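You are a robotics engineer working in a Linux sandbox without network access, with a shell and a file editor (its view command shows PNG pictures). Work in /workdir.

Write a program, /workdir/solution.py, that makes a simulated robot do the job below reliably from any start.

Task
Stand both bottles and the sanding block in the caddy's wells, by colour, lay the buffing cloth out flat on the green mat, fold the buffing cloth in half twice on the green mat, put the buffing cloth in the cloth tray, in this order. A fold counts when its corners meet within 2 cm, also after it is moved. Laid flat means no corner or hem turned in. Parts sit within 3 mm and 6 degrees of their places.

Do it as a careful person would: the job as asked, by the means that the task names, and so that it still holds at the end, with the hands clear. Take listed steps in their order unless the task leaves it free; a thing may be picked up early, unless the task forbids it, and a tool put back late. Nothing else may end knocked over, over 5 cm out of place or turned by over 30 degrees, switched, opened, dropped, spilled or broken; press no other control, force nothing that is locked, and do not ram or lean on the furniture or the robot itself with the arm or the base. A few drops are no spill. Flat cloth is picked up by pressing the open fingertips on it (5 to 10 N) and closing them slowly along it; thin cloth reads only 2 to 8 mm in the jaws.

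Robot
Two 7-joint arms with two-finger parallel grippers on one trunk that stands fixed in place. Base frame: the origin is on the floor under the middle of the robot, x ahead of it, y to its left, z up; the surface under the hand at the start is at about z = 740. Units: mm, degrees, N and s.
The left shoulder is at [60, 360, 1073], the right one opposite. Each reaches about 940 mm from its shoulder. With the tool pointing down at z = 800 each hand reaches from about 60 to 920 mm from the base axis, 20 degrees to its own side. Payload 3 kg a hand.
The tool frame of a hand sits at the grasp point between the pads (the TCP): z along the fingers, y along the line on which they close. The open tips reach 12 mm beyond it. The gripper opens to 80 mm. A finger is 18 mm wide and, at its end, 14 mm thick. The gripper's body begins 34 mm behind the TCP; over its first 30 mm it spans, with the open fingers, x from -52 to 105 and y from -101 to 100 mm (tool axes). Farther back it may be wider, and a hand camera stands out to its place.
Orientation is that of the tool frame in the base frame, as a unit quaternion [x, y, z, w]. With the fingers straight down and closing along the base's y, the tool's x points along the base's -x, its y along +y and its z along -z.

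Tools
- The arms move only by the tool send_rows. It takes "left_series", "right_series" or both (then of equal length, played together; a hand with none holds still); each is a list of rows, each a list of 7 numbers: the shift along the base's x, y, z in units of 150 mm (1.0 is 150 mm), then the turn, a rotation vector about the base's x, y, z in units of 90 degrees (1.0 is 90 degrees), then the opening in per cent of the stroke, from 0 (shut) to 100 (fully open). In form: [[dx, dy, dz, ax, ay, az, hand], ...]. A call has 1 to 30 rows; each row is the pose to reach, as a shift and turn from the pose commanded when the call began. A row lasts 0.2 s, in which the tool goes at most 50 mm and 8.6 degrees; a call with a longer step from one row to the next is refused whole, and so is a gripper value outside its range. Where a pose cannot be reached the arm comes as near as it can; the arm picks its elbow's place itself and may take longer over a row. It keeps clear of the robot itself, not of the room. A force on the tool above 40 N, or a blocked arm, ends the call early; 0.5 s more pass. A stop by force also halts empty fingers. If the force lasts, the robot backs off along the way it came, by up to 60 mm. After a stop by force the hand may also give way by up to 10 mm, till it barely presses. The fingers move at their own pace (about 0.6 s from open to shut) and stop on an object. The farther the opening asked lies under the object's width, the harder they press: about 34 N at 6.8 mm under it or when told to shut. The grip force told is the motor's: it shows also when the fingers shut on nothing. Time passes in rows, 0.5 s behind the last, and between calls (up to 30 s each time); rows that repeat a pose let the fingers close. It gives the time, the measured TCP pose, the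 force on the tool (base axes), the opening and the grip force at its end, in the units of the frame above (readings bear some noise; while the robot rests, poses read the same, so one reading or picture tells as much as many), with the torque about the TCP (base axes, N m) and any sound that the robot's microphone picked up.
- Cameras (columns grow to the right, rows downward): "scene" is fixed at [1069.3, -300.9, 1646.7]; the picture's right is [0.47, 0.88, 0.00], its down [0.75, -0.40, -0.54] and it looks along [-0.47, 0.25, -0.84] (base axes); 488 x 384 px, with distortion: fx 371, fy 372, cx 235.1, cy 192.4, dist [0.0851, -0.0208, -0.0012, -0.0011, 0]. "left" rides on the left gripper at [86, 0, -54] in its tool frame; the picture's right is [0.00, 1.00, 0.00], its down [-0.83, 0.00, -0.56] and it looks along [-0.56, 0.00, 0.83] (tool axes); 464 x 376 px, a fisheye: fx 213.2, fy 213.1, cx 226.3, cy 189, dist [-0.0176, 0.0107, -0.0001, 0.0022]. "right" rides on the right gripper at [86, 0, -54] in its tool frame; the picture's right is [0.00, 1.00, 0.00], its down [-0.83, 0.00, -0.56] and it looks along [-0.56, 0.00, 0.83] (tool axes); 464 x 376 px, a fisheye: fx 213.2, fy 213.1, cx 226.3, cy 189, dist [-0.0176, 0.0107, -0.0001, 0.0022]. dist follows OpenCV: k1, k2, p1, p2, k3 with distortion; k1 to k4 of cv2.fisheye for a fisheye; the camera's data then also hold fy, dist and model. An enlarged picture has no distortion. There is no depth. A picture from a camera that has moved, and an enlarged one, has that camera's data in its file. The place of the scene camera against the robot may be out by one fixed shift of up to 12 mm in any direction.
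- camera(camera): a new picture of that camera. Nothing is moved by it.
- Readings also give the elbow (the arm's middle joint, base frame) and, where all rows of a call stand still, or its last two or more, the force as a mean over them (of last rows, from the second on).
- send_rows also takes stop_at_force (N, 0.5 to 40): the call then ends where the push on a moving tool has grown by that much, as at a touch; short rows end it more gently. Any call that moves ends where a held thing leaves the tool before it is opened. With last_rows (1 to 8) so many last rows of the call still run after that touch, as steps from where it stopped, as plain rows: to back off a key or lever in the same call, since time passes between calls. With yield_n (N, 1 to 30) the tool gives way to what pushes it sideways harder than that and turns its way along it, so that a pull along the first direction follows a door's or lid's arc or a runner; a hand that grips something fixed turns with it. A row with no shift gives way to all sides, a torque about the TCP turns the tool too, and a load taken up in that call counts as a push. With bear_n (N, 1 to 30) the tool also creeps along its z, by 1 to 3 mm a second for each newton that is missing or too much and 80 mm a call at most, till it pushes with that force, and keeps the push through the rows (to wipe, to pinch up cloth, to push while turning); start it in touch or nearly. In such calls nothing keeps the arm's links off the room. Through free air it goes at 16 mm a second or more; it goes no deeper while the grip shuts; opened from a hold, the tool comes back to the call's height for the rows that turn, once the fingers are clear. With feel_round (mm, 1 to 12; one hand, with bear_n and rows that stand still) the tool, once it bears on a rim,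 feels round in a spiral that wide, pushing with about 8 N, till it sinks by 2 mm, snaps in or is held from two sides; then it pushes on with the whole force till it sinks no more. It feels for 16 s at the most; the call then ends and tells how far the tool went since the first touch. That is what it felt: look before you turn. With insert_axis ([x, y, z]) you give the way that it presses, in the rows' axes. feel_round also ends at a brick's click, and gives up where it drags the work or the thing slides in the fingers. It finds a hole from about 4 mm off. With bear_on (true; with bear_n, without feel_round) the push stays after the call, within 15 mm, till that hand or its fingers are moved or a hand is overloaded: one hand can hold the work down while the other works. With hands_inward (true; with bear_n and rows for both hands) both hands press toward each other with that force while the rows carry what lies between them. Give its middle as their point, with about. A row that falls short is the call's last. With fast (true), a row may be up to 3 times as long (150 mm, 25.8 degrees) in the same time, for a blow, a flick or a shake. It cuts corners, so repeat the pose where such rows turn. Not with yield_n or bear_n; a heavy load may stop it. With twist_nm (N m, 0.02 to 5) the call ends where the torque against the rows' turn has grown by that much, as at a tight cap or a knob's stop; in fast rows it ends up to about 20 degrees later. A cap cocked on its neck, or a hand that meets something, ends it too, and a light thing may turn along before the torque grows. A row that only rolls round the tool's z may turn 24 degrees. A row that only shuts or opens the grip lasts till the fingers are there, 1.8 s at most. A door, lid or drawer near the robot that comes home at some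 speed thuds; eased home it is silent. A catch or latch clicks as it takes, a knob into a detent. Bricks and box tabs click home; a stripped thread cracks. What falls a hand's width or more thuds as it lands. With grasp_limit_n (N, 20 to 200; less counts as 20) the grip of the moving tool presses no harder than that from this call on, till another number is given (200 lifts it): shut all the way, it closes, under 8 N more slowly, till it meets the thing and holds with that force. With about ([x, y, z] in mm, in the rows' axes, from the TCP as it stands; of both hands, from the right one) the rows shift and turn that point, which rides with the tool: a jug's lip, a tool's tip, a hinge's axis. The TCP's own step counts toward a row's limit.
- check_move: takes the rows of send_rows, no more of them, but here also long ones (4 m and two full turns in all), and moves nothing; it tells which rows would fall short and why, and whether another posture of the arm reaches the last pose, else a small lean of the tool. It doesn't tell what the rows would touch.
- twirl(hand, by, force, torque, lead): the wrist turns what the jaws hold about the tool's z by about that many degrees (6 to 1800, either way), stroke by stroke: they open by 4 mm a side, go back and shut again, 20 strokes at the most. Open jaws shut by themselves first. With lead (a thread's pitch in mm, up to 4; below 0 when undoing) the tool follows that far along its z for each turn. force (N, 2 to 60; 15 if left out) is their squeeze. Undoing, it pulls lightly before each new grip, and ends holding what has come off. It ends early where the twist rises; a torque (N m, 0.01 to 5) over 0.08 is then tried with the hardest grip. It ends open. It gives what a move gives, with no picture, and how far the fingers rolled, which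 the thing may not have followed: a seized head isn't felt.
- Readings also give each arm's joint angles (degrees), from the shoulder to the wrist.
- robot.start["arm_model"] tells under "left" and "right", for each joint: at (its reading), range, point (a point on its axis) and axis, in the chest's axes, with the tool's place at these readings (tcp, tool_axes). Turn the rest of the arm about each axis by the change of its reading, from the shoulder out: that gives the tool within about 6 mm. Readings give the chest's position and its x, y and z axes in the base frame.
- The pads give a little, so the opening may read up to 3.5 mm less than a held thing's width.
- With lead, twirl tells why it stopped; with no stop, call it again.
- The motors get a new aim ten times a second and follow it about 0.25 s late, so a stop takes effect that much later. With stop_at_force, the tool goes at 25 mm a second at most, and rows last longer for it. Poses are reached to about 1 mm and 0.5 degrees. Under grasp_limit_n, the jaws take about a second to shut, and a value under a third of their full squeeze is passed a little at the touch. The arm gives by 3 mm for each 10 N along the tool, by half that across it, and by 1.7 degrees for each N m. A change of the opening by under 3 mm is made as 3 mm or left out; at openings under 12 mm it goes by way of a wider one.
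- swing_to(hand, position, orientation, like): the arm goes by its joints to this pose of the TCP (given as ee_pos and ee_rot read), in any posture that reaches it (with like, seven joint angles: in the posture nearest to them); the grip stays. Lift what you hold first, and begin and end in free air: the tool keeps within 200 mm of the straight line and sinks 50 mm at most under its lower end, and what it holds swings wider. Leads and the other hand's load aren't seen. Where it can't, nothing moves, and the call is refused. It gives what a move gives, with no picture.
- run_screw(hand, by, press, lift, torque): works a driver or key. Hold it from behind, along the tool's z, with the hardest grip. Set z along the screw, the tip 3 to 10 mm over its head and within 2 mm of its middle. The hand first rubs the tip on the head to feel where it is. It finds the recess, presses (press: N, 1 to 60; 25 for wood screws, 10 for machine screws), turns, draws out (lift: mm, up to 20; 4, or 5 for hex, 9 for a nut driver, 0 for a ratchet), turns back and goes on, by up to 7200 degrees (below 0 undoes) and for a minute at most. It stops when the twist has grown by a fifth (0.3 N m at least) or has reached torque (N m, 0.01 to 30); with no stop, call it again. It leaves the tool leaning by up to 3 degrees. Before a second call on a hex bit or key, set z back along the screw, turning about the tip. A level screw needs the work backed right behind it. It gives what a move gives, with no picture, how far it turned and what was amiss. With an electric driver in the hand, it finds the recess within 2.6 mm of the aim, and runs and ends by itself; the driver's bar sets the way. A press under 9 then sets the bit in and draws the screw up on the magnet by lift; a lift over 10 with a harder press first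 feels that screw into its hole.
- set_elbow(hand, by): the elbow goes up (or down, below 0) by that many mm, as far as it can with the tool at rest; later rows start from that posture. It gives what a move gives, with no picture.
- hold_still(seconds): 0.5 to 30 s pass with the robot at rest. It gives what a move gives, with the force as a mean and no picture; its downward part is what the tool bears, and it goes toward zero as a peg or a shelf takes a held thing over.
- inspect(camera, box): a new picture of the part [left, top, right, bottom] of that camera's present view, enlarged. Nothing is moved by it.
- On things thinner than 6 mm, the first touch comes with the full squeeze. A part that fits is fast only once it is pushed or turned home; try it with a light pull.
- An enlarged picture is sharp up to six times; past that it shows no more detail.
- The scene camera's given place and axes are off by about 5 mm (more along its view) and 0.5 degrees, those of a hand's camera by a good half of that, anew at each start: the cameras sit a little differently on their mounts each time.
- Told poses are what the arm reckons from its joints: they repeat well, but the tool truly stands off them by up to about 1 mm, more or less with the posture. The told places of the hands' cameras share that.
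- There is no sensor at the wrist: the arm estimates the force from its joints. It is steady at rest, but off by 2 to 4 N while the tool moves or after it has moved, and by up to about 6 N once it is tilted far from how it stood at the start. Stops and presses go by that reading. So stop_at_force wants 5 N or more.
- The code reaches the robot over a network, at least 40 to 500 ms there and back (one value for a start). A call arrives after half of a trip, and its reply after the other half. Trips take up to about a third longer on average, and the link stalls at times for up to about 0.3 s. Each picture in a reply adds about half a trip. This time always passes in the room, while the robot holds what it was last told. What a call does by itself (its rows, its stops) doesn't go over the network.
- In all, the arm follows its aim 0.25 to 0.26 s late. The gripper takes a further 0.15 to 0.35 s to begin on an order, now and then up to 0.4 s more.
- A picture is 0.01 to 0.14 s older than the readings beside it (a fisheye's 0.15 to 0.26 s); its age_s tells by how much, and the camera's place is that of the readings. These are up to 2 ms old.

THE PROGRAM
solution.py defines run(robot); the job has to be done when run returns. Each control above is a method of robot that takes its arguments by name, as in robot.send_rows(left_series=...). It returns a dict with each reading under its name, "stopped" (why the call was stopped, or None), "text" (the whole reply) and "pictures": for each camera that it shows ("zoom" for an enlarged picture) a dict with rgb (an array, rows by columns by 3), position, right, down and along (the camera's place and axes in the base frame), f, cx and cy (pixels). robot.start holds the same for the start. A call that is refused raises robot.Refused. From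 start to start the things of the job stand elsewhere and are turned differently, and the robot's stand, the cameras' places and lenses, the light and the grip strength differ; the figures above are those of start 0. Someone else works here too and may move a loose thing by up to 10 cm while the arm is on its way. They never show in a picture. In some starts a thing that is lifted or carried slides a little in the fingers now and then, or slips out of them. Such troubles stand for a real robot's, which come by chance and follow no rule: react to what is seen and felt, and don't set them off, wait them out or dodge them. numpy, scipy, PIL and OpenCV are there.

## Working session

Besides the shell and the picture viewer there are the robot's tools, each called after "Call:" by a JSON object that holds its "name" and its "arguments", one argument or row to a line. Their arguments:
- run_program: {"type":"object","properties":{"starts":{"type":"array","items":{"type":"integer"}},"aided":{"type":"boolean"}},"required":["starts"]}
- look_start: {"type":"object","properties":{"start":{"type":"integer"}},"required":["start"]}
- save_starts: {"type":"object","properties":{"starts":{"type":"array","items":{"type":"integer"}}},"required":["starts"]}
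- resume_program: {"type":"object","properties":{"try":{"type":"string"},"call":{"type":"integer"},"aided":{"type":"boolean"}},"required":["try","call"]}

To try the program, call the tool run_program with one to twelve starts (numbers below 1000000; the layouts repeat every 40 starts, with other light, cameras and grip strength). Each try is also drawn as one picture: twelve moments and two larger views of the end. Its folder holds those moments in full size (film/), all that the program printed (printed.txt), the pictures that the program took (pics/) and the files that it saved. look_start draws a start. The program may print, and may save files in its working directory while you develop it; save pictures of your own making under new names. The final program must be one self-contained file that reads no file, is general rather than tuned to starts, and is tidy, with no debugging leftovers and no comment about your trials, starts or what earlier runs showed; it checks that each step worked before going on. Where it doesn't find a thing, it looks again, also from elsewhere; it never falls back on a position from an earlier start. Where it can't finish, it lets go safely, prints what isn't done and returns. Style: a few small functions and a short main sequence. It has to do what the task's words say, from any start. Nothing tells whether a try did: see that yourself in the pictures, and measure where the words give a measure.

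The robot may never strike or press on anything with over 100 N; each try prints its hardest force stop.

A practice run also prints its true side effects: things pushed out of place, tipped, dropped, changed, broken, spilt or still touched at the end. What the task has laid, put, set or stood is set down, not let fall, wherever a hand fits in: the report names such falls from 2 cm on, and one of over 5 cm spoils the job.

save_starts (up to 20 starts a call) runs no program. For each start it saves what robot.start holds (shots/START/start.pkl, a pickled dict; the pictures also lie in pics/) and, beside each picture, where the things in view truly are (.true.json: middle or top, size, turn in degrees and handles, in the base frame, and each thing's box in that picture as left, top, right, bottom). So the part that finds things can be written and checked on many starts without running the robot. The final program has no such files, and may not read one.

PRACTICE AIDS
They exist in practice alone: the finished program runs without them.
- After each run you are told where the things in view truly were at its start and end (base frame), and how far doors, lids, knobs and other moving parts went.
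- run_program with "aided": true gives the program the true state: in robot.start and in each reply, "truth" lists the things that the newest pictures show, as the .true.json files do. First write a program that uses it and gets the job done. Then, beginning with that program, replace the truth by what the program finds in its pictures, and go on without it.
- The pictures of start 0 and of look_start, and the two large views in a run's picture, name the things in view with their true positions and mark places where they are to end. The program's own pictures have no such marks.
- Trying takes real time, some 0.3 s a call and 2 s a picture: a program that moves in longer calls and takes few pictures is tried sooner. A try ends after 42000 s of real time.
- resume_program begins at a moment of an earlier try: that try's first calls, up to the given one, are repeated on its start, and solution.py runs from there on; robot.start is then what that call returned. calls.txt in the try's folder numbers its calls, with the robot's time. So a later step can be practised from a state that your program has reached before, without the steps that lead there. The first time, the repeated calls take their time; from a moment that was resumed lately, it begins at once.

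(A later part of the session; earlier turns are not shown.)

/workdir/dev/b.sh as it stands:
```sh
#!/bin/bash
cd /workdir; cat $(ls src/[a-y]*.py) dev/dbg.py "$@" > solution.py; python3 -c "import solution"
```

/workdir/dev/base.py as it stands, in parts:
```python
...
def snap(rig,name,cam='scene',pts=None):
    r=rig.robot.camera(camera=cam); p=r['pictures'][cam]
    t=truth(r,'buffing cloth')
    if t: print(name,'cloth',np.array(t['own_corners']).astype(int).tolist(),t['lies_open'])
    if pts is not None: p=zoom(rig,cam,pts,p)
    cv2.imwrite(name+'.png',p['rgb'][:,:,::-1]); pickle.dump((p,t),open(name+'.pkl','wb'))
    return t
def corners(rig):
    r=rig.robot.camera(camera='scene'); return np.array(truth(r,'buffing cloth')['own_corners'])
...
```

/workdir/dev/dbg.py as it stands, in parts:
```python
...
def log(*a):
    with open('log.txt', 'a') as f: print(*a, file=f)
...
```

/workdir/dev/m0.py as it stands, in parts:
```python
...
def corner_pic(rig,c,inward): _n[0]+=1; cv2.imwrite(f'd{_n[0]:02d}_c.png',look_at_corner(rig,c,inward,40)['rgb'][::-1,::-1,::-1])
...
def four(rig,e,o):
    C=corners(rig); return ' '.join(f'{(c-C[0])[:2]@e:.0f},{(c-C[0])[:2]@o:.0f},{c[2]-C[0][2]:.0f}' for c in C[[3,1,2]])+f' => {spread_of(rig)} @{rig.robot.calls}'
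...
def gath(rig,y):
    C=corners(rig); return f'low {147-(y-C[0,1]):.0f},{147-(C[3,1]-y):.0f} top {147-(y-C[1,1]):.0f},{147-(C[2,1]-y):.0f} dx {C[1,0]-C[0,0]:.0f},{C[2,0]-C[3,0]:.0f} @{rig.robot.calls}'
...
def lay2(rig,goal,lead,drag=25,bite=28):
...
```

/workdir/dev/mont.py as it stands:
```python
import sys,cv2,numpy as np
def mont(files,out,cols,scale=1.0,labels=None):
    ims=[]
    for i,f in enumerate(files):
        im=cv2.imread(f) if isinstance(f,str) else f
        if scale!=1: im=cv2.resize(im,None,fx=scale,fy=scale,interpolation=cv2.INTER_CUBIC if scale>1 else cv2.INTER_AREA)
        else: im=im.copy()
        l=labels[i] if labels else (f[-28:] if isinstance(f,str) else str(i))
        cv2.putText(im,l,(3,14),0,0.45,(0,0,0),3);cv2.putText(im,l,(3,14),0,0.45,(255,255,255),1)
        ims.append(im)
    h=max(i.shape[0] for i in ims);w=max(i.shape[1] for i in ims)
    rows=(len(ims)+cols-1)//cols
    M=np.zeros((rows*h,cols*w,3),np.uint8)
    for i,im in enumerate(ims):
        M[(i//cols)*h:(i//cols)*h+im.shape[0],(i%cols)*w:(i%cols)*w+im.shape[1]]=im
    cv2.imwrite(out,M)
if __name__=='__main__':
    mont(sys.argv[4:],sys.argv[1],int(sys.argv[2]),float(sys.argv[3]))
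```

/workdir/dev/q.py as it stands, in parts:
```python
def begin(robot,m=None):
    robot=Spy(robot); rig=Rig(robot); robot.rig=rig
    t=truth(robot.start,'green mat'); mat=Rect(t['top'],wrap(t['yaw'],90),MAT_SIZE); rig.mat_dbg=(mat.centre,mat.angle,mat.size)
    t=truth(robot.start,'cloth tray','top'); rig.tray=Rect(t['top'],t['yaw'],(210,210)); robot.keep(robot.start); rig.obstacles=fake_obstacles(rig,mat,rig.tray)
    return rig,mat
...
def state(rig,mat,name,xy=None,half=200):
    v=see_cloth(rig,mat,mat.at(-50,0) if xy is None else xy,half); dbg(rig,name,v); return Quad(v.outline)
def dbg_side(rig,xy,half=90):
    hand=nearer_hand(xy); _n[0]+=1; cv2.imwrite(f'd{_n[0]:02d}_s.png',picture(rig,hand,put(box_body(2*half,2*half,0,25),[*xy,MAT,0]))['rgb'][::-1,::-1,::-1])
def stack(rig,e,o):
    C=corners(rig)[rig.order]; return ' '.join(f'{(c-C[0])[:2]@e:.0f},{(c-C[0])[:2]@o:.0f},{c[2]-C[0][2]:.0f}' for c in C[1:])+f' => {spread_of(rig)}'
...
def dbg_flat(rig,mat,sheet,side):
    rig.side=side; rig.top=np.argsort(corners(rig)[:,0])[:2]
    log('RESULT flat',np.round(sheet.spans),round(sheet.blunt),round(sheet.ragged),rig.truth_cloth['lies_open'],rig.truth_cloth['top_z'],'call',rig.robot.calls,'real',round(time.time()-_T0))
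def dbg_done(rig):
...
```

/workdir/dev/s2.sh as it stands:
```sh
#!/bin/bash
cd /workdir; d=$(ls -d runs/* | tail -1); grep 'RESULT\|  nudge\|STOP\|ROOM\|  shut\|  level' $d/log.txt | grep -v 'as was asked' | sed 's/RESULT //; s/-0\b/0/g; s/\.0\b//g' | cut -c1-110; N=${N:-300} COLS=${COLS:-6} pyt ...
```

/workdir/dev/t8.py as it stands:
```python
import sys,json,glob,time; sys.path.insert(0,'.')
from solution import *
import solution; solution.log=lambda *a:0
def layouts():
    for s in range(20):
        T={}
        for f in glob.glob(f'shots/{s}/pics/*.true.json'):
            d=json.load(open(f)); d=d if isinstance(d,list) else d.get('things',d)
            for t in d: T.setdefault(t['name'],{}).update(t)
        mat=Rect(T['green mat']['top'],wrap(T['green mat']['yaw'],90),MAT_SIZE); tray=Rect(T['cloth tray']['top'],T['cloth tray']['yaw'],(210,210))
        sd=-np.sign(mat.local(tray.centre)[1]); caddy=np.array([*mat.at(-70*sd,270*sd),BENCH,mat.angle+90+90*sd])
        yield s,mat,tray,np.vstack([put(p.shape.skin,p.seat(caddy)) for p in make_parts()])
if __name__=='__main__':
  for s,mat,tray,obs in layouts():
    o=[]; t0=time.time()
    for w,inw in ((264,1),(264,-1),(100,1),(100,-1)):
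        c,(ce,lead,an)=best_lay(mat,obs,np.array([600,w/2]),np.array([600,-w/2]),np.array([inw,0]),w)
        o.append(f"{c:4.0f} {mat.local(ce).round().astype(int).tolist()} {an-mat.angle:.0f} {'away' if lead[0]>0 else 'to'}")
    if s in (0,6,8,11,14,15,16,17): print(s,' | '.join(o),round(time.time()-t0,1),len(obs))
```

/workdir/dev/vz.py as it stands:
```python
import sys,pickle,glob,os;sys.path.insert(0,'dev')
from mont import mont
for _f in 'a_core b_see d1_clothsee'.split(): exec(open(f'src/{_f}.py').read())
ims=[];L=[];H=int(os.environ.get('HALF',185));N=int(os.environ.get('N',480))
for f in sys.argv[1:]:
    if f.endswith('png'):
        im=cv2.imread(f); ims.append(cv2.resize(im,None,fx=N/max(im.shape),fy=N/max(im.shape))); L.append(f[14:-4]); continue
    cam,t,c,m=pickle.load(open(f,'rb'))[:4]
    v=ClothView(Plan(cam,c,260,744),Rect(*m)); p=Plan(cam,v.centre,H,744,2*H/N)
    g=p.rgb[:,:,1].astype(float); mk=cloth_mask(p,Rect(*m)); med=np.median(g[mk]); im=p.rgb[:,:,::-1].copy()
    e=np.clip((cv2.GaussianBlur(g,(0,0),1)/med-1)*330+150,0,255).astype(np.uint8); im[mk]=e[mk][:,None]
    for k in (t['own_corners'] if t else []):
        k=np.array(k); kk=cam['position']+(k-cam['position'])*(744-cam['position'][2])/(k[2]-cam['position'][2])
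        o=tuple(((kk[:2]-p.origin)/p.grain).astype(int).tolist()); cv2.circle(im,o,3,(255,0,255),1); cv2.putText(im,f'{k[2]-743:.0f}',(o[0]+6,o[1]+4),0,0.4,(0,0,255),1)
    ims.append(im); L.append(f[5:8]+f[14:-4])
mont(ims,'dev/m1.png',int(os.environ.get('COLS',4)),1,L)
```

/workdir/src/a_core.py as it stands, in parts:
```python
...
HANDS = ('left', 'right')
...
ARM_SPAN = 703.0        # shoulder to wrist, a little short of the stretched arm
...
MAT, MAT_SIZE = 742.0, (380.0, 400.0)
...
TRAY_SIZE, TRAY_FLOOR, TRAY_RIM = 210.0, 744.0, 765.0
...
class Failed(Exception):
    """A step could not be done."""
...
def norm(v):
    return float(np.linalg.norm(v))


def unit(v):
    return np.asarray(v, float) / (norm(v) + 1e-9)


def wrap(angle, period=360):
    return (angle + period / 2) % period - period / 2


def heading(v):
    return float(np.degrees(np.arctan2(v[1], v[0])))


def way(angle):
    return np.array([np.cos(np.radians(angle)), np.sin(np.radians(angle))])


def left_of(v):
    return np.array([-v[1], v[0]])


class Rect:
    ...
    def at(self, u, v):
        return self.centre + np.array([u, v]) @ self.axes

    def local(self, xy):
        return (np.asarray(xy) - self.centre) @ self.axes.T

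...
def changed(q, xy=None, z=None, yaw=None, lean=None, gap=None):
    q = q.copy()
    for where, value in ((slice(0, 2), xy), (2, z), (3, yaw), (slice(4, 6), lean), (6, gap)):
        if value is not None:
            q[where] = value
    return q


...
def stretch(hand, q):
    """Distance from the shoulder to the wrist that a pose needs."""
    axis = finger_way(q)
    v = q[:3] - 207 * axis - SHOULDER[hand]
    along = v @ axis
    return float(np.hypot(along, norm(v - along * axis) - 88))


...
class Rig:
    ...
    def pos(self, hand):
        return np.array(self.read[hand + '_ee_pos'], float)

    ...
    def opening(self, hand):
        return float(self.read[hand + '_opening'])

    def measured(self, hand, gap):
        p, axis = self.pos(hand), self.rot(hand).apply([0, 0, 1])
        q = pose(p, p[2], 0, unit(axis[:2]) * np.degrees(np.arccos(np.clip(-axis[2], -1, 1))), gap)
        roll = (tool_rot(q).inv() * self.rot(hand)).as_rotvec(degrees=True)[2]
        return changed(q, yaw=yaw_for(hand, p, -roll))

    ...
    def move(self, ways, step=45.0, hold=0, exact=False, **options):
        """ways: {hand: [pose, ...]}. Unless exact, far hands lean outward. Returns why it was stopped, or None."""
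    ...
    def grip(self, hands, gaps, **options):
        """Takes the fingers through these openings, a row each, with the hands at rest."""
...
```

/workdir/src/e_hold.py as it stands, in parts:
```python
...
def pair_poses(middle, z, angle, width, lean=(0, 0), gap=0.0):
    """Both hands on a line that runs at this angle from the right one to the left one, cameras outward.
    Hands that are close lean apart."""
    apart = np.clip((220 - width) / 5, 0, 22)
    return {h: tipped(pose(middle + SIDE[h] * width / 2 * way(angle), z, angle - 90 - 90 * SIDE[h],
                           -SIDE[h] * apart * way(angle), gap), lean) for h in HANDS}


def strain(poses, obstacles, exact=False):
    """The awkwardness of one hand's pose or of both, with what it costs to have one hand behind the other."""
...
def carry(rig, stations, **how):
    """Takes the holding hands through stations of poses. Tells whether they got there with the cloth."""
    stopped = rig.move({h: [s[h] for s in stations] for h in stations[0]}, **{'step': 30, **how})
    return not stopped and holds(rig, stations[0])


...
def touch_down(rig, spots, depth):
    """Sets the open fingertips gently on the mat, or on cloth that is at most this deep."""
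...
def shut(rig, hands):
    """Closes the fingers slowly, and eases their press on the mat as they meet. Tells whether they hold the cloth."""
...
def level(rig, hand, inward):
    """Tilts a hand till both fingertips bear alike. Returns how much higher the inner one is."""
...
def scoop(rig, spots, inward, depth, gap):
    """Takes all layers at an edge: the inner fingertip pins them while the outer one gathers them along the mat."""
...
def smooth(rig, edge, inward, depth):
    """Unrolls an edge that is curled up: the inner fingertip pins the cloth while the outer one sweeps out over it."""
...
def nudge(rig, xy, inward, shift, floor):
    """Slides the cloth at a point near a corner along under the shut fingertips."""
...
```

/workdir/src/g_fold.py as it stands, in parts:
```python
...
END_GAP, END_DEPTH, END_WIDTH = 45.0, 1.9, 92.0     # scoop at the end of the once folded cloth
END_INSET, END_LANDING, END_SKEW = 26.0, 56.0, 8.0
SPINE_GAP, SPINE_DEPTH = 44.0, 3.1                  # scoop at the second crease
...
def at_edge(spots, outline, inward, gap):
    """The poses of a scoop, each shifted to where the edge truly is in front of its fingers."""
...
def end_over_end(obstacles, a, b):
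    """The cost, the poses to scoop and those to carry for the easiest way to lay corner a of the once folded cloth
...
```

Call:
{"name": "resume_program", "arguments": {
  "try": "141_start0",
  "call": 187,
  "aided": true
}}

```text
start 0: the program ran to its end; ended at 464 s after 11 calls; force stops 0; side effects: none; picture: runs/142_start0/film.png
truly, at the start (base frame, mm): polish bottle middle [852.0, -316.0, 790.0], turned -155.0 degrees; sealant bottle middle [525.0, -319.0, 786.0], turned 58.0 degrees; sanding block middle [676.0, -437.0, 763.0], turned -91.0 degrees; buffing cloth middle [568.0, 45.0, 763.0], its own corners [[608.0, -19.0, 743.0], [663.0, 52.0, 767.0], [519.0, 28.0, 743.0], [504.0, -41.0, 753.0]], 22% lying open; green mat top [609.0, -15.0, 742.0], turned 90.0 degrees; cloth tray top [691.0, 353.0, 744.0], turned 73.0 degrees; polishing caddy middle [680.0, -285.0, 754.0], turned -180.0 degrees; red plug middle [583.0, -530.0, 746.0], turned 90.0 degrees; right lamp cluster middle [485.0, -601.0, 804.0], turned 90.0 degrees; red plug middle [583.0, -580.0, 746.0], turned 90.0 degrees; red test lead middle [702.0, -555.0, 742.0]; cloth tray middle [691.0, 353.0, 752.0], turned 73.0 degrees; blue plug middle [583.0, -630.0, 746.0], turned 90.0 degrees; blue plug middle [583.0, -680.0, 746.0], turned 90.0 degrees
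truly, at the end (base frame, mm): polish bottle middle [852.0, -316.0, 790.0], turned -155.0 degrees; sealant bottle middle [525.0, -319.0, 786.0], turned 58.0 degrees; sanding block middle [676.0, -437.0, 763.0], turned -91.0 degrees; buffing cloth middle [556.0, -29.0, 750.0], its own corners [[495.0, -112.0, 743.0], [488.0, -99.0, 745.0], [490.0, -90.0, 743.0], [503.0, -107.0, 743.0]], 25% lying open; green mat top [609.0, -15.0, 742.0], turned 90.0 degrees; cloth tray top [691.0, 353.0, 744.0], turned 73.0 degrees; polishing caddy middle [680.0, -285.0, 754.0], turned -180.0 degrees; red plug middle [583.0, -530.0, 746.0], turned 90.0 degrees; right lamp cluster middle [485.0, -601.0, 804.0], turned 90.0 degrees
```

```bash
cd /workdir; COLS=3 N=380 dev/s2.sh
```

```text
push 0.5 [0.2, 0.5, -1.2]
end [0.9, 0.3, -1.9]
-1,-6,-1 -10,7,6 -14,6,-1 => (18, 18) @8
-5,-8,0 -13,7,2 -22,5,0 => (23, 23) @11
```

View /workdir/dev/m1.png

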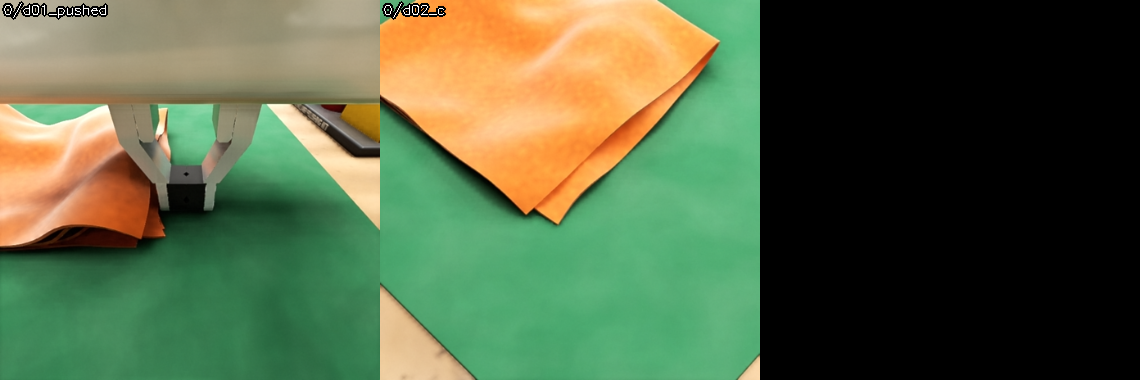

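```bash
cd /workdir; for i in 126 127 128 129 130 131 132 133 134 137 139 140; do echo "== $i"; grep 'RESULT' runs/${i}_start0/log.txt | grep -v hang | sed 's/RESULT //; s/\.0\b//g' | cut -c1-100 | head -8; done
```

```text
== 126
[[531, -105, 743], [486, -104, 745], [481, -109, 743], [540, -89, 743]] 42
== 127
[[447, -160, 743], [445, -144, 744], [486, 149, 744], [462, 136, 749]] 41
== 128
forces [[-4, 3.1, 14.6], [-3.3, -1, 14]]
forces [[0.4, 0.1, 0.5], [1.2, -0.4, -1.2]]
[[448, -165, 743], [445, -146, 744], [479, 147, 744], [449, 129, 752]] 45
forces [[0.5, 0.3, 1.5], [2, 1, -0.4]]
forces [[0.7, 1, 0.4], [1.3, 0.3, -1.1]]
== 129
[[448, -163, 743], [447, -161, 744], [446, 132, 744], [449, 130, 743]] 22
[[448, -163, 743], [447, -158, 745], [446, 130, 744], [449, 130, 743]] 29
forces [(-0.4, 24.3, 0.1), (-0.4, 24.3, 1)]
[[543, -127, 743], [483, -120, 745], [481, -120, 743], [573, -65, 743]] (107, 107) 55
== 130
[[448, -163, 743], [447, -161, 744], [446, 132, 744], [449, 130, 743]] 23
forces [(0.4, 24.1, 0.2), (1.6, 24.5, 0.1)]
== 131
[[455, -162, 743], [459, -152, 745], [460, 118, 749], [457, 132, 747]] 41
[[458, -154, 743], [462, -143, 745], [466, 108, 749], [462, 123, 747]] 44
[[473, -139, 743], [478, -128, 745], [477, 92, 749], [471, 106, 747]] 47
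[[489, -126, 743], [494, -116, 745], [492, 79, 748], [486, 92, 748]] 50
[[510, -112, 743], [517, -103, 745], [514, 65, 747], [506, 78, 748]] 53
== 132
[[467, -144, 743], [471, -133, 745], [475, 90, 750], [471, 112, 747]] 35
open 3.6
25,-57,-4 -39,9,-4 -3,-30,-4 => (91, 91) @47
== 133
0_20_10 low 1,-1 top 13,12 dx 3,6 @36
5_40_22 low 6,6 top 18,18 dx 4,6 @38
15_45_25 low 12,13 top 23,25 dx 4,6 @40
25_45_25 low 16,18 top 28,30 dx 4,7 @42
35_45_25 low 20,23 top 32,35 dx 4,7 @44
35_25_10 low 20,23 top 31,35 dx 4,7 @46
free low 20,23 top 32,35 dx 4,7 @49
== 134
ridge low 14,15 top 25,28 dx 5,3 @37
open 0
-86,-31,0 -17,15,0 -96,-29,1 => (100, 100) @51
== 137
low 16,19 top 28,32 dx 5,4 @37
low 16,19 top 7,12 dx 3,0 @51
open [3.8, 3.6]
low 16,29 top 30,28 dx -8,1 @57
laid -25,-10,0 -18,11,-1 -34,-9,-1 => (35, 35) @61
-26,-9,1 -17,11,-1 -31,-10,-1 => (33, 33) @67
-37,8,1 -9,9,-1 -37,12,-1 => (39, 39) @83
== 139
low 16,16 top 24,28 dx 4,1 @22
open [3.2, 3.4]
low 14,16 top 26,30 dx 4,0 @28
laid -8,11,-3 -17,7,-1 -28,18,-3 => (33, 33) @32
-10,12,-1 -16,7,1 -28,17,-1 => (33, 33) @39
== 140
low 0,0 top 4,4 dx 0,-2 @24
low 10,12 top 14,20 dx 2,-3 @35
open [3.6, 3.4]
low 12,14 top 28,28 dx -4,-5 @41
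laid -3,3,-8 -18,7,-3 -20,12,-8 => (23, 25) @45
-3,4,-3 -18,7,-1 -20,12,-3 => (23, 24) @51
```

```bash
cd /workdir; cat >> dev/m0.py <<'E'
def pinned(rig,a,b,d,gap=56,pin=56):
    far,nr='left','right'
    pair=pair_poses((a+24*d+b-8*d)/2,MAT,heading(d),116,gap=gap); pair[nr][6]=pin
    touch_down(rig,pair,3)
    for h in HANDS: level(rig,h,left_of(d))
    rig.grip([far],np.linspace(gap-3,25,12))
    if not shut(rig,[far]): raise Failed('miss')
    log('RESULT pinched @',rig.robot.calls)
def dragged(rig,mat,a,d,F,Nn):
    far,nr='left','right'
    q=rig.measured(far,0); p=rig.measured(nr,rig.opening(nr)); P=lambda S:[changed(q,xy=q[:2]+r*d,z=MAT+h,lean=t*d) for r,h,t in S]
    N=lambda S:[changed(p,xy=p[:2]+r*d,z=MAT+h,lean=t*d,gap=g) for r,h,t,g in S]
    for f,n in zip(F,Nn):
        rig.move({far:P(f),**({nr:N(n)} if n else {})},step=8,hold=1); snap(rig,nr,'drag',40); log('RESULT',gath(rig,a[1]))
    rig.grip([nr],np.linspace(rig.aim[nr][6]-4,0,8)); rig.grip([nr],[0]); snap(rig,nr,'clamp',40); log('RESULT',gath(rig,a[1]),rig.opening(nr))
    lay2(rig,mat.at(-50,60),left_of(d))
    s=state(rig,mat,'square'); log('RESULT',four(rig,-left_of(d),-d))
E
cat > dev/m2.py <<'E'
def run(robot):
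    rig,mat=begin(robot); rig.side=1
    a,b,d=np.array([443,-15.5]),np.array([591,-15.5]),np.array([1.,0])
    pinned(rig,a,b,d)
    dragged(rig,mat,a,d,[[(-1,22,-14),(-5,38,-6)],[(-5,38,-6),(15,40,-5)],[(35,40,-5)],[(45,34,-8),(45,24,-16)]],[None,[(0,26,24,56),(18,26,24,50)],[(38,26,24,40)],[(46,24,24,34),(44,22,22,30)]])
E
dev/b.sh dev/q.py dev/m0.py dev/m2.py
```

```text
(no output)
```

Call:
{"name": "resume_program", "arguments": {
  "try": "125_start0",
  "call": 111,
  "aided": true
}}

```text
start 0: the program ran to its end; ended at 344 s after 46 calls; force stops 0; side effects: none; picture: runs/143_start0/film.png
truly, at the start (base frame, mm): polish bottle middle [852.0, -316.0, 790.0], turned -155.0 degrees; sealant bottle middle [525.0, -319.0, 786.0], turned 58.0 degrees; sanding block middle [676.0, -437.0, 763.0], turned -91.0 degrees; buffing cloth middle [568.0, 45.0, 763.0], its own corners [[608.0, -19.0, 743.0], [663.0, 52.0, 767.0], [519.0, 28.0, 743.0], [504.0, -41.0, 753.0]], 22% lying open; green mat top [609.0, -15.0, 742.0], turned 90.0 degrees; cloth tray top [691.0, 353.0, 744.0], turned 73.0 degrees; polishing caddy middle [680.0, -285.0, 754.0], turned -180.0 degrees; red plug middle [583.0, -530.0, 746.0], turned 90.0 degrees; right lamp cluster middle [485.0, -601.0, 804.0], turned 90.0 degrees; red plug middle [583.0, -580.0, 746.0], turned 90.0 degrees; red test lead middle [702.0, -555.0, 742.0]; cloth tray middle [691.0, 353.0, 752.0], turned 73.0 degrees; blue plug middle [583.0, -630.0, 746.0], turned 90.0 degrees; blue plug middle [583.0, -680.0, 746.0], turned 90.0 degrees
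truly, at the end (base frame, mm): polish bottle middle [852.0, -316.0, 790.0], turned -155.0 degrees; sealant bottle middle [525.0, -319.0, 786.0], turned 58.0 degrees; sanding block middle [676.0, -437.0, 763.0], turned -91.0 degrees; buffing cloth middle [576.0, -52.0, 754.0], its own corners [[538.0, -89.0, 743.0], [489.0, -116.0, 743.0], [503.0, -111.0, 743.0], [597.0, -61.0, 745.0]], 28% lying open; green mat top [609.0, -15.0, 742.0], turned 90.0 degrees; cloth tray top [691.0, 353.0, 744.0], turned 73.0 degrees; polishing caddy middle [680.0, -285.0, 754.0], turned -180.0 degrees
```

```bash
cd /workdir; COLS=4 N=300 dev/s2.sh
```

```text
  level left 0.05
  level right -2.16
  level right -1.41
  level right 0.72
  level right 0.84
  level right 0.19
  STOP call 22 stopped in row 12 (left hand): the held thing left the tool; the commanded pose is now the meas
  shut [1.7] call 24
pinched @ 24
low 0,0 top 2,2 dx -2,2 @26
low 10,10 top 10,14 dx -1,3 @28
low 14,22 top 16,26 dx -2,4 @30
low 16,28 top 18,32 dx -1,4 @32
low 16,28 top 18,32 dx -1,3 @35 2.1
hang [[538, -89, 743], [496, -135, 757], [488, -118, 752], [598, -60, 745]]
laid -29,-59,2 27,49,0 21,35,0 => (122, 122) @39
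-28,-59,2 27,49,0 22,35,0 => (121, 121) @46
```

View /workdir/dev/m1.png

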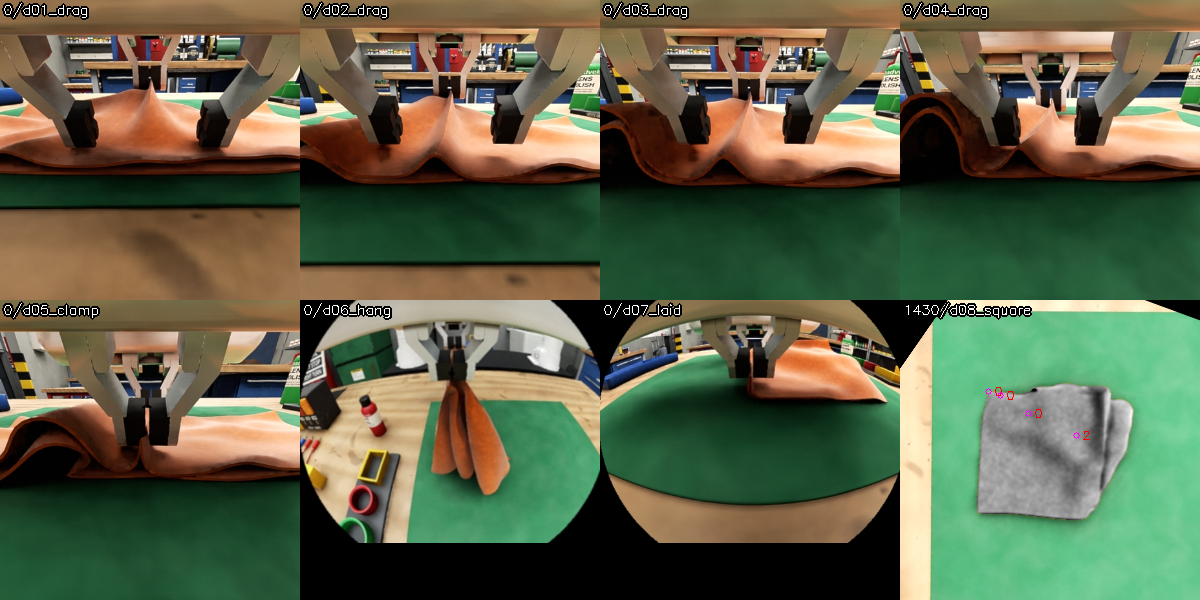

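```bash
cd /workdir; cat > dev/m3.py <<'E'
LEVEL_PRESS=14; END_SKEW=0
def order(rig,e):
    C=corners(rig); B=np.argsort(-C[:,:2]@e); low=lambda ids:sorted(ids,key=lambda i:i in rig.top)
    b,a=low(B[:2]),low(B[2:]); rig.order=[b[0],b[1],a[1],a[0]]
def pairs(rig,e,o):
    C=corners(rig)[rig.order]; F=lambda v:f'{v[:2]@e:.0f},{v[:2]@o:.0f},{v[2]:.0f}'; return f'B {F(C[1]-C[0])} A {F(C[2]-C[3])} @{rig.robot.calls}'
def turn_page(rig,mat,e,o,sweeps=()):
    strip=state(rig,mat,'strip'); log('RESULT',pairs(rig,e,o))
    C=corners(rig)[rig.order]; a,b=C[3,:2],C[0,:2]
    cost,spots,path=end_over_end(rig.obstacles,a,b); inward=unit(b-a)
    ok=scoop(rig,at_edge(spots,strip.outline,inward,END_GAP),inward,END_DEPTH,END_GAP) and carry(rig,path,step=18,hold=1,exact=True)
    nr=min(HANDS,key=lambda h:-rig.pos(h)[:2]@o); snap(rig,nr,'landed',0); log('RESULT landed',stack(rig,e,o),rig.robot.calls)
    rig.grip(HANDS,[16])
    rig.move({h:[changed(q,xy=q[:2]+run*inward,z=q[2]+up,gap=gap) for run,up,gap in ((22,0,60),(50,4,60),(65,25,60),(65,70,60))] for h,q in path[-1].items()},step=10)
    dbg_side(rig,b-60*e-66*o); state(rig,mat,'square'); log('RESULT free',stack(rig,e,o),rig.robot.calls)
    for inset in sweeps: smooth(rig,b-14*e-inset*o,-e,SPINE_DEPTH)
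    corner_pic(rig,b,unit(-e-o)); log('RESULT end',stack(rig,e,o),rig.robot.calls)
E
cat > dev/m2.py <<'E'
def run(robot):
    rig,mat=begin(robot); rig.side=1; e,o=np.array([0,-1.]),np.array([-1.,0]); rig.top=[1,2]
    state(rig,mat,'strip'); order(rig,e); log('RESULT',pairs(rig,e,o))
    C=corners(rig)[rig.order]; inward=unit(-e-o)
    nudge(rig,C[1,:2]+22*inward,inward,(C[0]-C[1])[:2]+8*e,MAT)
    turn_page(rig,mat,e,o)
E
dev/b.sh dev/q.py dev/m0.py dev/m3.py dev/m2.py
```

```text
(no output)
```

Call:
{"name": "resume_program", "arguments": {
  "try": "125_start0",
  "call": 111,
  "aided": true
}}

```text
start 0: the program ran to its end; ended at 355 s after 40 calls; force stops 0; side effects: none; picture: runs/144_start0/film.png
truly, at the start (base frame, mm): polish bottle middle [852.0, -316.0, 790.0], turned -155.0 degrees; sealant bottle middle [525.0, -319.0, 786.0], turned 58.0 degrees; sanding block middle [676.0, -437.0, 763.0], turned -91.0 degrees; buffing cloth middle [568.0, 45.0, 763.0], its own corners [[608.0, -19.0, 743.0], [663.0, 52.0, 767.0], [519.0, 28.0, 743.0], [504.0, -41.0, 753.0]], 22% lying open; green mat top [609.0, -15.0, 742.0], turned 90.0 degrees; cloth tray top [691.0, 353.0, 744.0], turned 73.0 degrees; polishing caddy middle [680.0, -285.0, 754.0], turned -180.0 degrees; red plug middle [583.0, -530.0, 746.0], turned 90.0 degrees; right lamp cluster middle [485.0, -601.0, 804.0], turned 90.0 degrees; red plug middle [583.0, -580.0, 746.0], turned 90.0 degrees; red test lead middle [702.0, -555.0, 742.0]; cloth tray middle [691.0, 353.0, 752.0], turned 73.0 degrees; blue plug middle [583.0, -630.0, 746.0], turned 90.0 degrees; blue plug middle [583.0, -680.0, 746.0], turned 90.0 degrees
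truly, at the end (base frame, mm): polish bottle middle [852.0, -316.0, 790.0], turned -155.0 degrees; sealant bottle middle [525.0, -319.0, 786.0], turned 58.0 degrees; sanding block middle [676.0, -437.0, 763.0], turned -91.0 degrees; buffing cloth middle [512.0, -101.0, 748.0], its own corners [[448.0, -163.0, 743.0], [446.0, -166.0, 744.0], [433.0, -169.0, 750.0], [453.0, -142.0, 748.0]], 26% lying open; green mat top [609.0, -15.0, 742.0], turned 90.0 degrees; cloth tray top [691.0, 353.0, 744.0], turned 73.0 degrees; polishing caddy middle [680.0, -285.0, 754.0], turned -180.0 degrees; right lamp cluster middle [485.0, -601.0, 804.0], turned 90.0 degrees; red plug middle [583.0, -530.0, 746.0], turned 90.0 degrees; red plug middle [583.0, -580.0, 746.0], turned 90.0 degrees
```

```bash
cd /workdir; COLS=4 N=300 dev/s2.sh 'd0[3-9]'
```

```text
B -2,1,1 A -2,3,1 @6
  nudge [  1. -10.] 3.6 0.3 1.6
B 8,-2,0 A 5,11,0 @15
  level left 0.71
  level left 0.37
  level right 0.3
  STOP call 27 stopped in row 11 (left hand): the held thing left the tool; the commanded pose is now the meas
  shut [3.6, 4.4] call 28
landed 2,1,1 -64,8,26 -65,-10,18 => (68, 71) 30
free 3,2,1 6,15,7 -21,-5,5 => (34, 34) 38
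end 3,2,1 6,15,7 -21,-5,5 => (34, 34) 40
```

View /workdir/dev/m1.png

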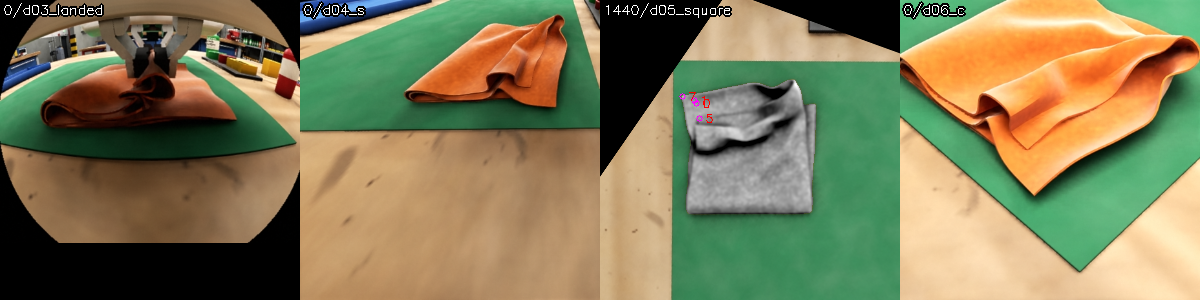

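```bash
cd /workdir; cat > dev/m2.py <<'E'
def run(robot):
    rig,mat=begin(robot); rig.side=1
    a,b,d=np.array([443+28,-15.5]),np.array([591+28,-15.5]),np.array([1.,0])
    A,B=a+20*d,b-14*d; pair=pair_poses((A+B)/2,MAT+20,0,norm(B-A),gap=60); pair['right'][2]+=10
    rig.move({h:[changed(rig.aim[h],z=max(950,rig.aim[h][2])),changed(q,z=950),changed(q,z=q[2]+40)] for h,q in pair.items()})
    rig.move({h:[q] for h,q in pair.items()},step=12,hold=1); rig.grip(['left'],np.linspace(45,0,10)); rig.grip(['left'],[0])
    dragged(rig,mat,a,d,[[(0,30,-12),(15,40,-8)],[(32,40,-8)],[(36,22,-18)]],[[(0,32,24,60),(15,32,24,60)],[(32,32,24,60)],[(36,28,22,50)]])
E
dev/b.sh dev/q.py dev/m0.py dev/m2.py
```

```text
(no output)
```

Call:
{"name": "resume_program", "arguments": {
  "try": "135_start0",
  "call": 166,
  "aided": true
}}

```text
start 0: the program ran to its end; ended at 439 s after 26 calls; force stops 0; side effects: none; picture: runs/145_start0/film.png
truly, at the start (base frame, mm): polish bottle middle [852.0, -316.0, 790.0], turned -155.0 degrees; sealant bottle middle [525.0, -319.0, 786.0], turned 58.0 degrees; sanding block middle [676.0, -437.0, 763.0], turned -91.0 degrees; buffing cloth middle [568.0, 45.0, 763.0], its own corners [[608.0, -19.0, 743.0], [663.0, 52.0, 767.0], [519.0, 28.0, 743.0], [504.0, -41.0, 753.0]], 22% lying open; green mat top [609.0, -15.0, 742.0], turned 90.0 degrees; cloth tray top [691.0, 353.0, 744.0], turned 73.0 degrees; polishing caddy middle [680.0, -285.0, 754.0], turned -180.0 degrees; red plug middle [583.0, -530.0, 746.0], turned 90.0 degrees; right lamp cluster middle [485.0, -601.0, 804.0], turned 90.0 degrees; red plug middle [583.0, -580.0, 746.0], turned 90.0 degrees; red test lead middle [702.0, -555.0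, 742.0]; cloth tray middle [691.0, 353.0, 752.0], turned 73.0 degrees; blue plug middle [583.0, -630.0, 746.0], turned 90.0 degrees; blue plug middle [583.0, -680.0, 746.0], turned 90.0 degrees
truly, at the end (base frame, mm): polish bottle middle [852.0, -316.0, 790.0], turned -155.0 degrees; sealant bottle middle [525.0, -319.0, 786.0], turned 58.0 degrees; sanding block middle [676.0, -437.0, 763.0], turned -91.0 degrees; buffing cloth middle [551.0, -20.0, 749.0], its own corners [[473.0, -90.0, 744.0], [471.0, -81.0, 745.0], [487.0, -76.0, 743.0], [486.0, -90.0, 743.0]], 26% lying open; green mat top [609.0, -15.0, 742.0], turned 90.0 degrees; cloth tray top [691.0, 353.0, 744.0], turned 73.0 degrees; polishing caddy middle [680.0, -285.0, 754.0], turned -180.0 degrees
```

```bash
cd /workdir; COLS=4 N=300 dev/s2.sh
```

```text
low 26,28 top 28,30 dx 6,4 @9
low 32,34 top 34,36 dx 7,4 @11
low 32,34 top 34,36 dx 7,4 @13
low 42,42 top 50,44 dx 1,3 @16 4.4
hang [[480, -148, 775], [481, -152, 786], [484, -136, 784], [484, -145, 777]]
laid 0,-13,-2 -10,1,1 -15,-14,-2 => (21, 21) @20
0,-13,-1 -9,2,1 -14,-14,-1 => (20, 20) @26
```

View /workdir/dev/m1.png

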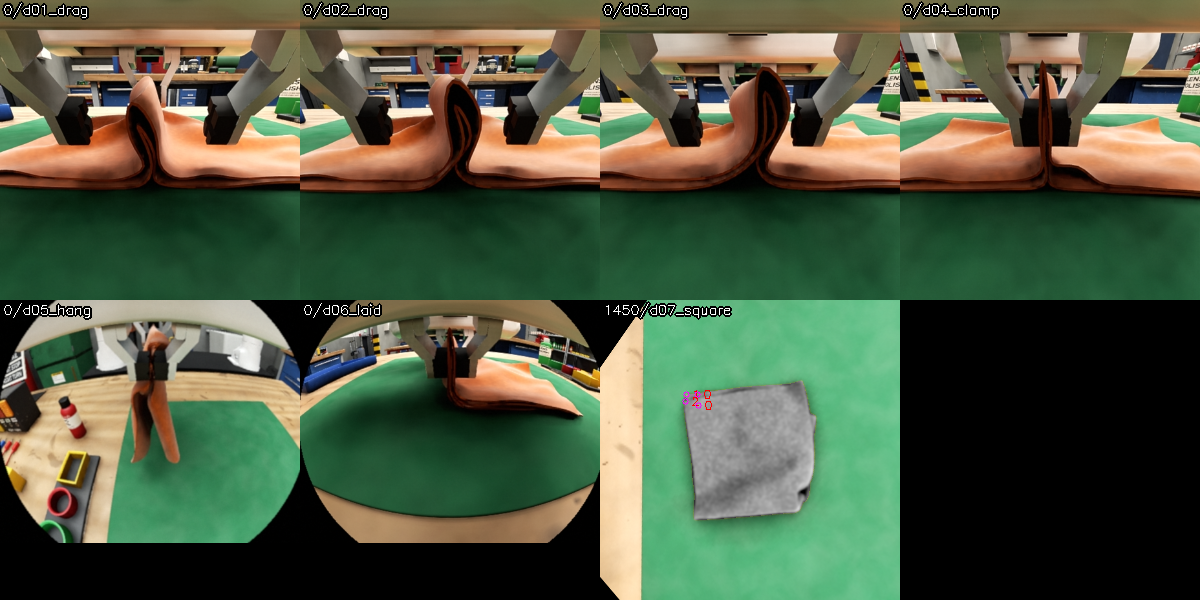

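```bash
cd /workdir; cat dev/t16.py | head -30; ls shots | head -50 | tr '\n' ' '
```

```text
import sys; sys.path.insert(0,'dev')
from t8 import *
import time
for s,mat,tray,obs in layouts():
    obs=np.vstack([obs,[[*tray.at(*p),TRAY_RIM] for t in np.linspace(-105,105,15) for e in (-105,105) for p in ((t,e),(e,t))]])
    side=np.sign(mat.local(tray.centre)[1]); t=time.time()
    st,an=place_for_folds(mat,obs,side); t=time.time()-t
    print(s,mat.centre.round(),round(mat.angle),int(side),mat.local(st).round(),round(an-mat.angle),[round(end_over_end(obs,st+e+side*HALF*way(an),st+e-side*HALF*way(an))[0]) for e in ((0,0),(12,-22),(12,22))],[round(strain(p,obs)) for p in zigzag(st,an,[(210,130),(170,108)])],round(t,1))
0 1 10 11 12 13 14 15 16 17 18 19 2 3 4 5 6 7 8 9 
```

```bash
cd /workdir; cat dev/t8.py | head -20; cat > dev/t17.py <<'E'
import sys; sys.path.insert(0,'dev')
from t8 import *
import time
RW=110
def close_pair(middle,z,angle,gap=0):
    for tilt in range(0,31,2):
        poses=pair_poses(middle,z,angle,RW,tilt*np.sign(way(angle)[0])*way(angle),gap)
        if all(stretch(h,q)<ARM_SPAN-6 for h,q in poses.items()) or min(map(body_height,poses.values()))<12: break
    return poses
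for s,mat,tray,obs in layouts():
    obs=np.vstack([obs,[[*tray.at(*p),TRAY_RIM] for t in np.linspace(-105,105,15) for e in (-105,105) for p in ((t,e),(e,t))]])
    out=[]
    for flip in (1,-1):
        R=[]
        for phi in list(range(0,61,10))+list(range(120,181,10)):
            d=flip*way(phi)*np.sign(way(phi)[0]); ang=90+wrap(heading(d),180)
            ext=np.abs(mat.axes@np.array([d*74,left_of(d)*148]).T).sum(1)
            for m in (12,-8,-28):
              for v in (-1,0,1):
                c=mat.at(-mat.size[0]/2+ext[0]+m,v*(mat.size[1]/2-ext[1]-12))
                c1=strain(pair_poses(c+(74-30+40)*d,MAT+22,ang,236),obs); c2=strain(close_pair(c+18*d,MAT+20,phi,50),obs,True)
                R.append((round(c1+c2+2*(12-m)),phi,m,v,round(c1),round(c2)))
        out.append(min(R))
    print(s,mat.centre.round(),round(mat.angle),mat.size,mat.local(tray.centre).round(),round(tray.angle-mat.angle),out)
E
python3 dev/t17.py
```

```text
import sys,json,glob,time; sys.path.insert(0,'.')
from solution import *
import solution; solution.log=lambda *a:0
def layouts():
    for s in range(20):
        T={}
        for f in glob.glob(f'shots/{s}/pics/*.true.json'):
            d=json.load(open(f)); d=d if isinstance(d,list) else d.get('things',d)
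            for t in d: T.setdefault(t['name'],{}).update(t)
        mat=Rect(T['green mat']['top'],wrap(T['green mat']['yaw'],90),MAT_SIZE); tray=Rect(T['cloth tray']['top'],T['cloth tray']['yaw'],(210,210))
        sd=-np.sign(mat.local(tray.centre)[1]); caddy=np.array([*mat.at(-70*sd,270*sd),BENCH,mat.angle+90+90*sd])
        yield s,mat,tray,np.vstack([put(p.shape.skin,p.seat(caddy)) for p in make_parts()])
if __name__=='__main__':
  for s,mat,tray,obs in layouts():
    o=[]; t0=time.time()
    for w,inw in ((264,1),(264,-1),(100,1),(100,-1)):
        c,(ce,lead,an)=best_lay(mat,obs,np.array([600,w/2]),np.array([600,-w/2]),np.array([inw,0]),w)
        o.append(f"{c:4.0f} {mat.local(ce).round().astype(int).tolist()} {an-mat.angle:.0f} {'away' if lead[0]>0 else 'to'}")
    if s in (0,6,8,11,14,15,16,17): print(s,' | '.join(o),round(time.time()-t0,1),len(obs))
0 [609. -15.] 0 [380. 400.] [ 82. 368.] -17 [(45, 60, 12, 0, 5, 41), (45, 120, 12, -1, 5, 41)]
1 [676.  40.] 0 [380. 400.] [ -22. -344.] -9 [(40, 50, 12, 0, 12, 27), (26, 60, 12, 1, 3, 23)]
2 [634.  75.] 2 [380. 400.] [-21. 354.] -1 [(35, 10, 12, 1, 1, 34), (37, 60, 12, 0, 3, 34)]
3 [650. -18.] 3 [380. 400.] [116. 363.] -1 [(42, 60, 12, 1, 13, 29), (33, 120, 12, -1, 3, 30)]
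4 [695. -17.] -4 [380. 400.] [ -74. -365.] -9 [(41, 130, 12, 0, 15, 26), (25, 60, 12, 1, 3, 22)]
5 [686.  50.] -4 [380. 400.] [ 64. 338.] -6 [(37, 30, 12, 1, 9, 28), (20, 60, 12, 1, 2, 18)]
6 [ 748. -235.] -14 [380. 400.] [  33. -366.] -15 [(87, 160, -8, 0, 25, 22), (8, 150, 12, -1, 5, 3)]
7 [705.  66.] 6 [380. 400.] [ 34. 372.] -20 [(36, 30, 12, 1, 9, 27), (19, 60, 12, 1, 3, 16)]
8 [728. 127.] 10 [380. 400.] [-124. -355.] 6 [(43, 30, 12, -1, 15, 28), (13, 60, 12, 1, 9, 3)]
9 [695. 104.] 8 [380. 400.] [ -54. -349.] 3 [(37, 30, 12, 0, 11, 26), (19, 60, 12, 1, 4, 14)]
10 [627.  96.] -3 [380. 400.] [ 51. 325.] -2 [(30, 20, 12, 1, 1, 29), (37, 60, 12, 1, 10, 27)]
11 [698. 151.] -2 [380. 400.] [ 48. 375.] 25 [(37, 20, 12, 1, 11, 25), (11, 60, 12, 1, 10, 2)]
12 [680.   2.] 2 [380. 400.] [ -42. -345.] -3 [(41, 50, 12, 0, 11, 31), (28, 120, 12, -1, 3, 25)]
13 [638.  34.] -2 [380. 400.] [162. 324.] -5 [(41, 20, 12, 1, 1, 40), (34, 60, 12, 1, 3, 32)]
14 [709. 166.] -9 [380. 400.] [ 57. 348.] 13 [(54, 20, 12, -1, 12, 42), (9, 40, 12, 1, 4, 5)]
15 [724.  32.] 8 [380. 400.] [  6. 359.] 16 [(45, 30, 12, 1, 9, 36), (19, 60, 12, 1, 4, 15)]
16 [739. 107.] 11 [380. 400.] [ -94. -358.] 14 [(49, 30, 12, 0, 20, 29), (14, 60, 12, 1, 10, 4)]
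17 [ 688. -132.] -5 [380. 400.] [ -23. -344.] -12 [(28, 150, 12, -1, 12, 17), (18, 120, 12, -1, 7, 10)]
18 [653.  34.] 7 [380. 400.] [ 16. 355.] 1 [(42, 60, 12, 0, 14, 27), (35, 60, 12, 1, 3, 32)]
19 [613.  19.] -1 [380. 400.] [ 50. 372.] -7 [(42, 60, 12, 1, 11, 32), (44, 60, 12, 1, 4, 39)]
```

```bash
cd /workdir; grep -h 'RESULT flat' runs/123_*/log.txt | sed 's/RESULT flat //; s/real.*//; s/\.//g' | awk '{print $1,$2,$3,$4,$6}' | tr '\n' ';'; python3 - <<'E'
import glob,re
F=[]
for f in sorted(glob.glob('runs/123_*/log.txt')):
    last=None
    for l in open(f):
        if re.match(r'd\d+_top',l): last=l.split()[0]
        if l.startswith('RESULT flat'): F.append(f[:-7]+last+'.pkl')
open('dev/flats.txt','w').write(' '.join(F))
E
N=230 HALF=175 COLS=6 python3 dev/vz.py $(cut -d' ' -f1-24 dev/flats.txt)
```

```text
[288 294] 3 9 7560;[287 295] 8 5 7610;[282 291] 8 9 7570;[291 294] 9 8 7580;[296 298] 4 5 7560;[285 294] 8 9 7620;[293 294] 8 8 7560;[283 289] 7 11 7590;[291 296] 12 9 7570;[288 296] 11 10 7560;[288 293] 8 13 7600;[290 294] 5 4 7570;[293 296] 8 6 7550;[291 294] 7 8 7560;[293 293] 4 6 7540;[292 293] 7 5 7570;[282 289] 4 10 7620;[289 292] 10 9 7550;[291 296] 5 5 7570;[286 288] 7 12 7630;
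```

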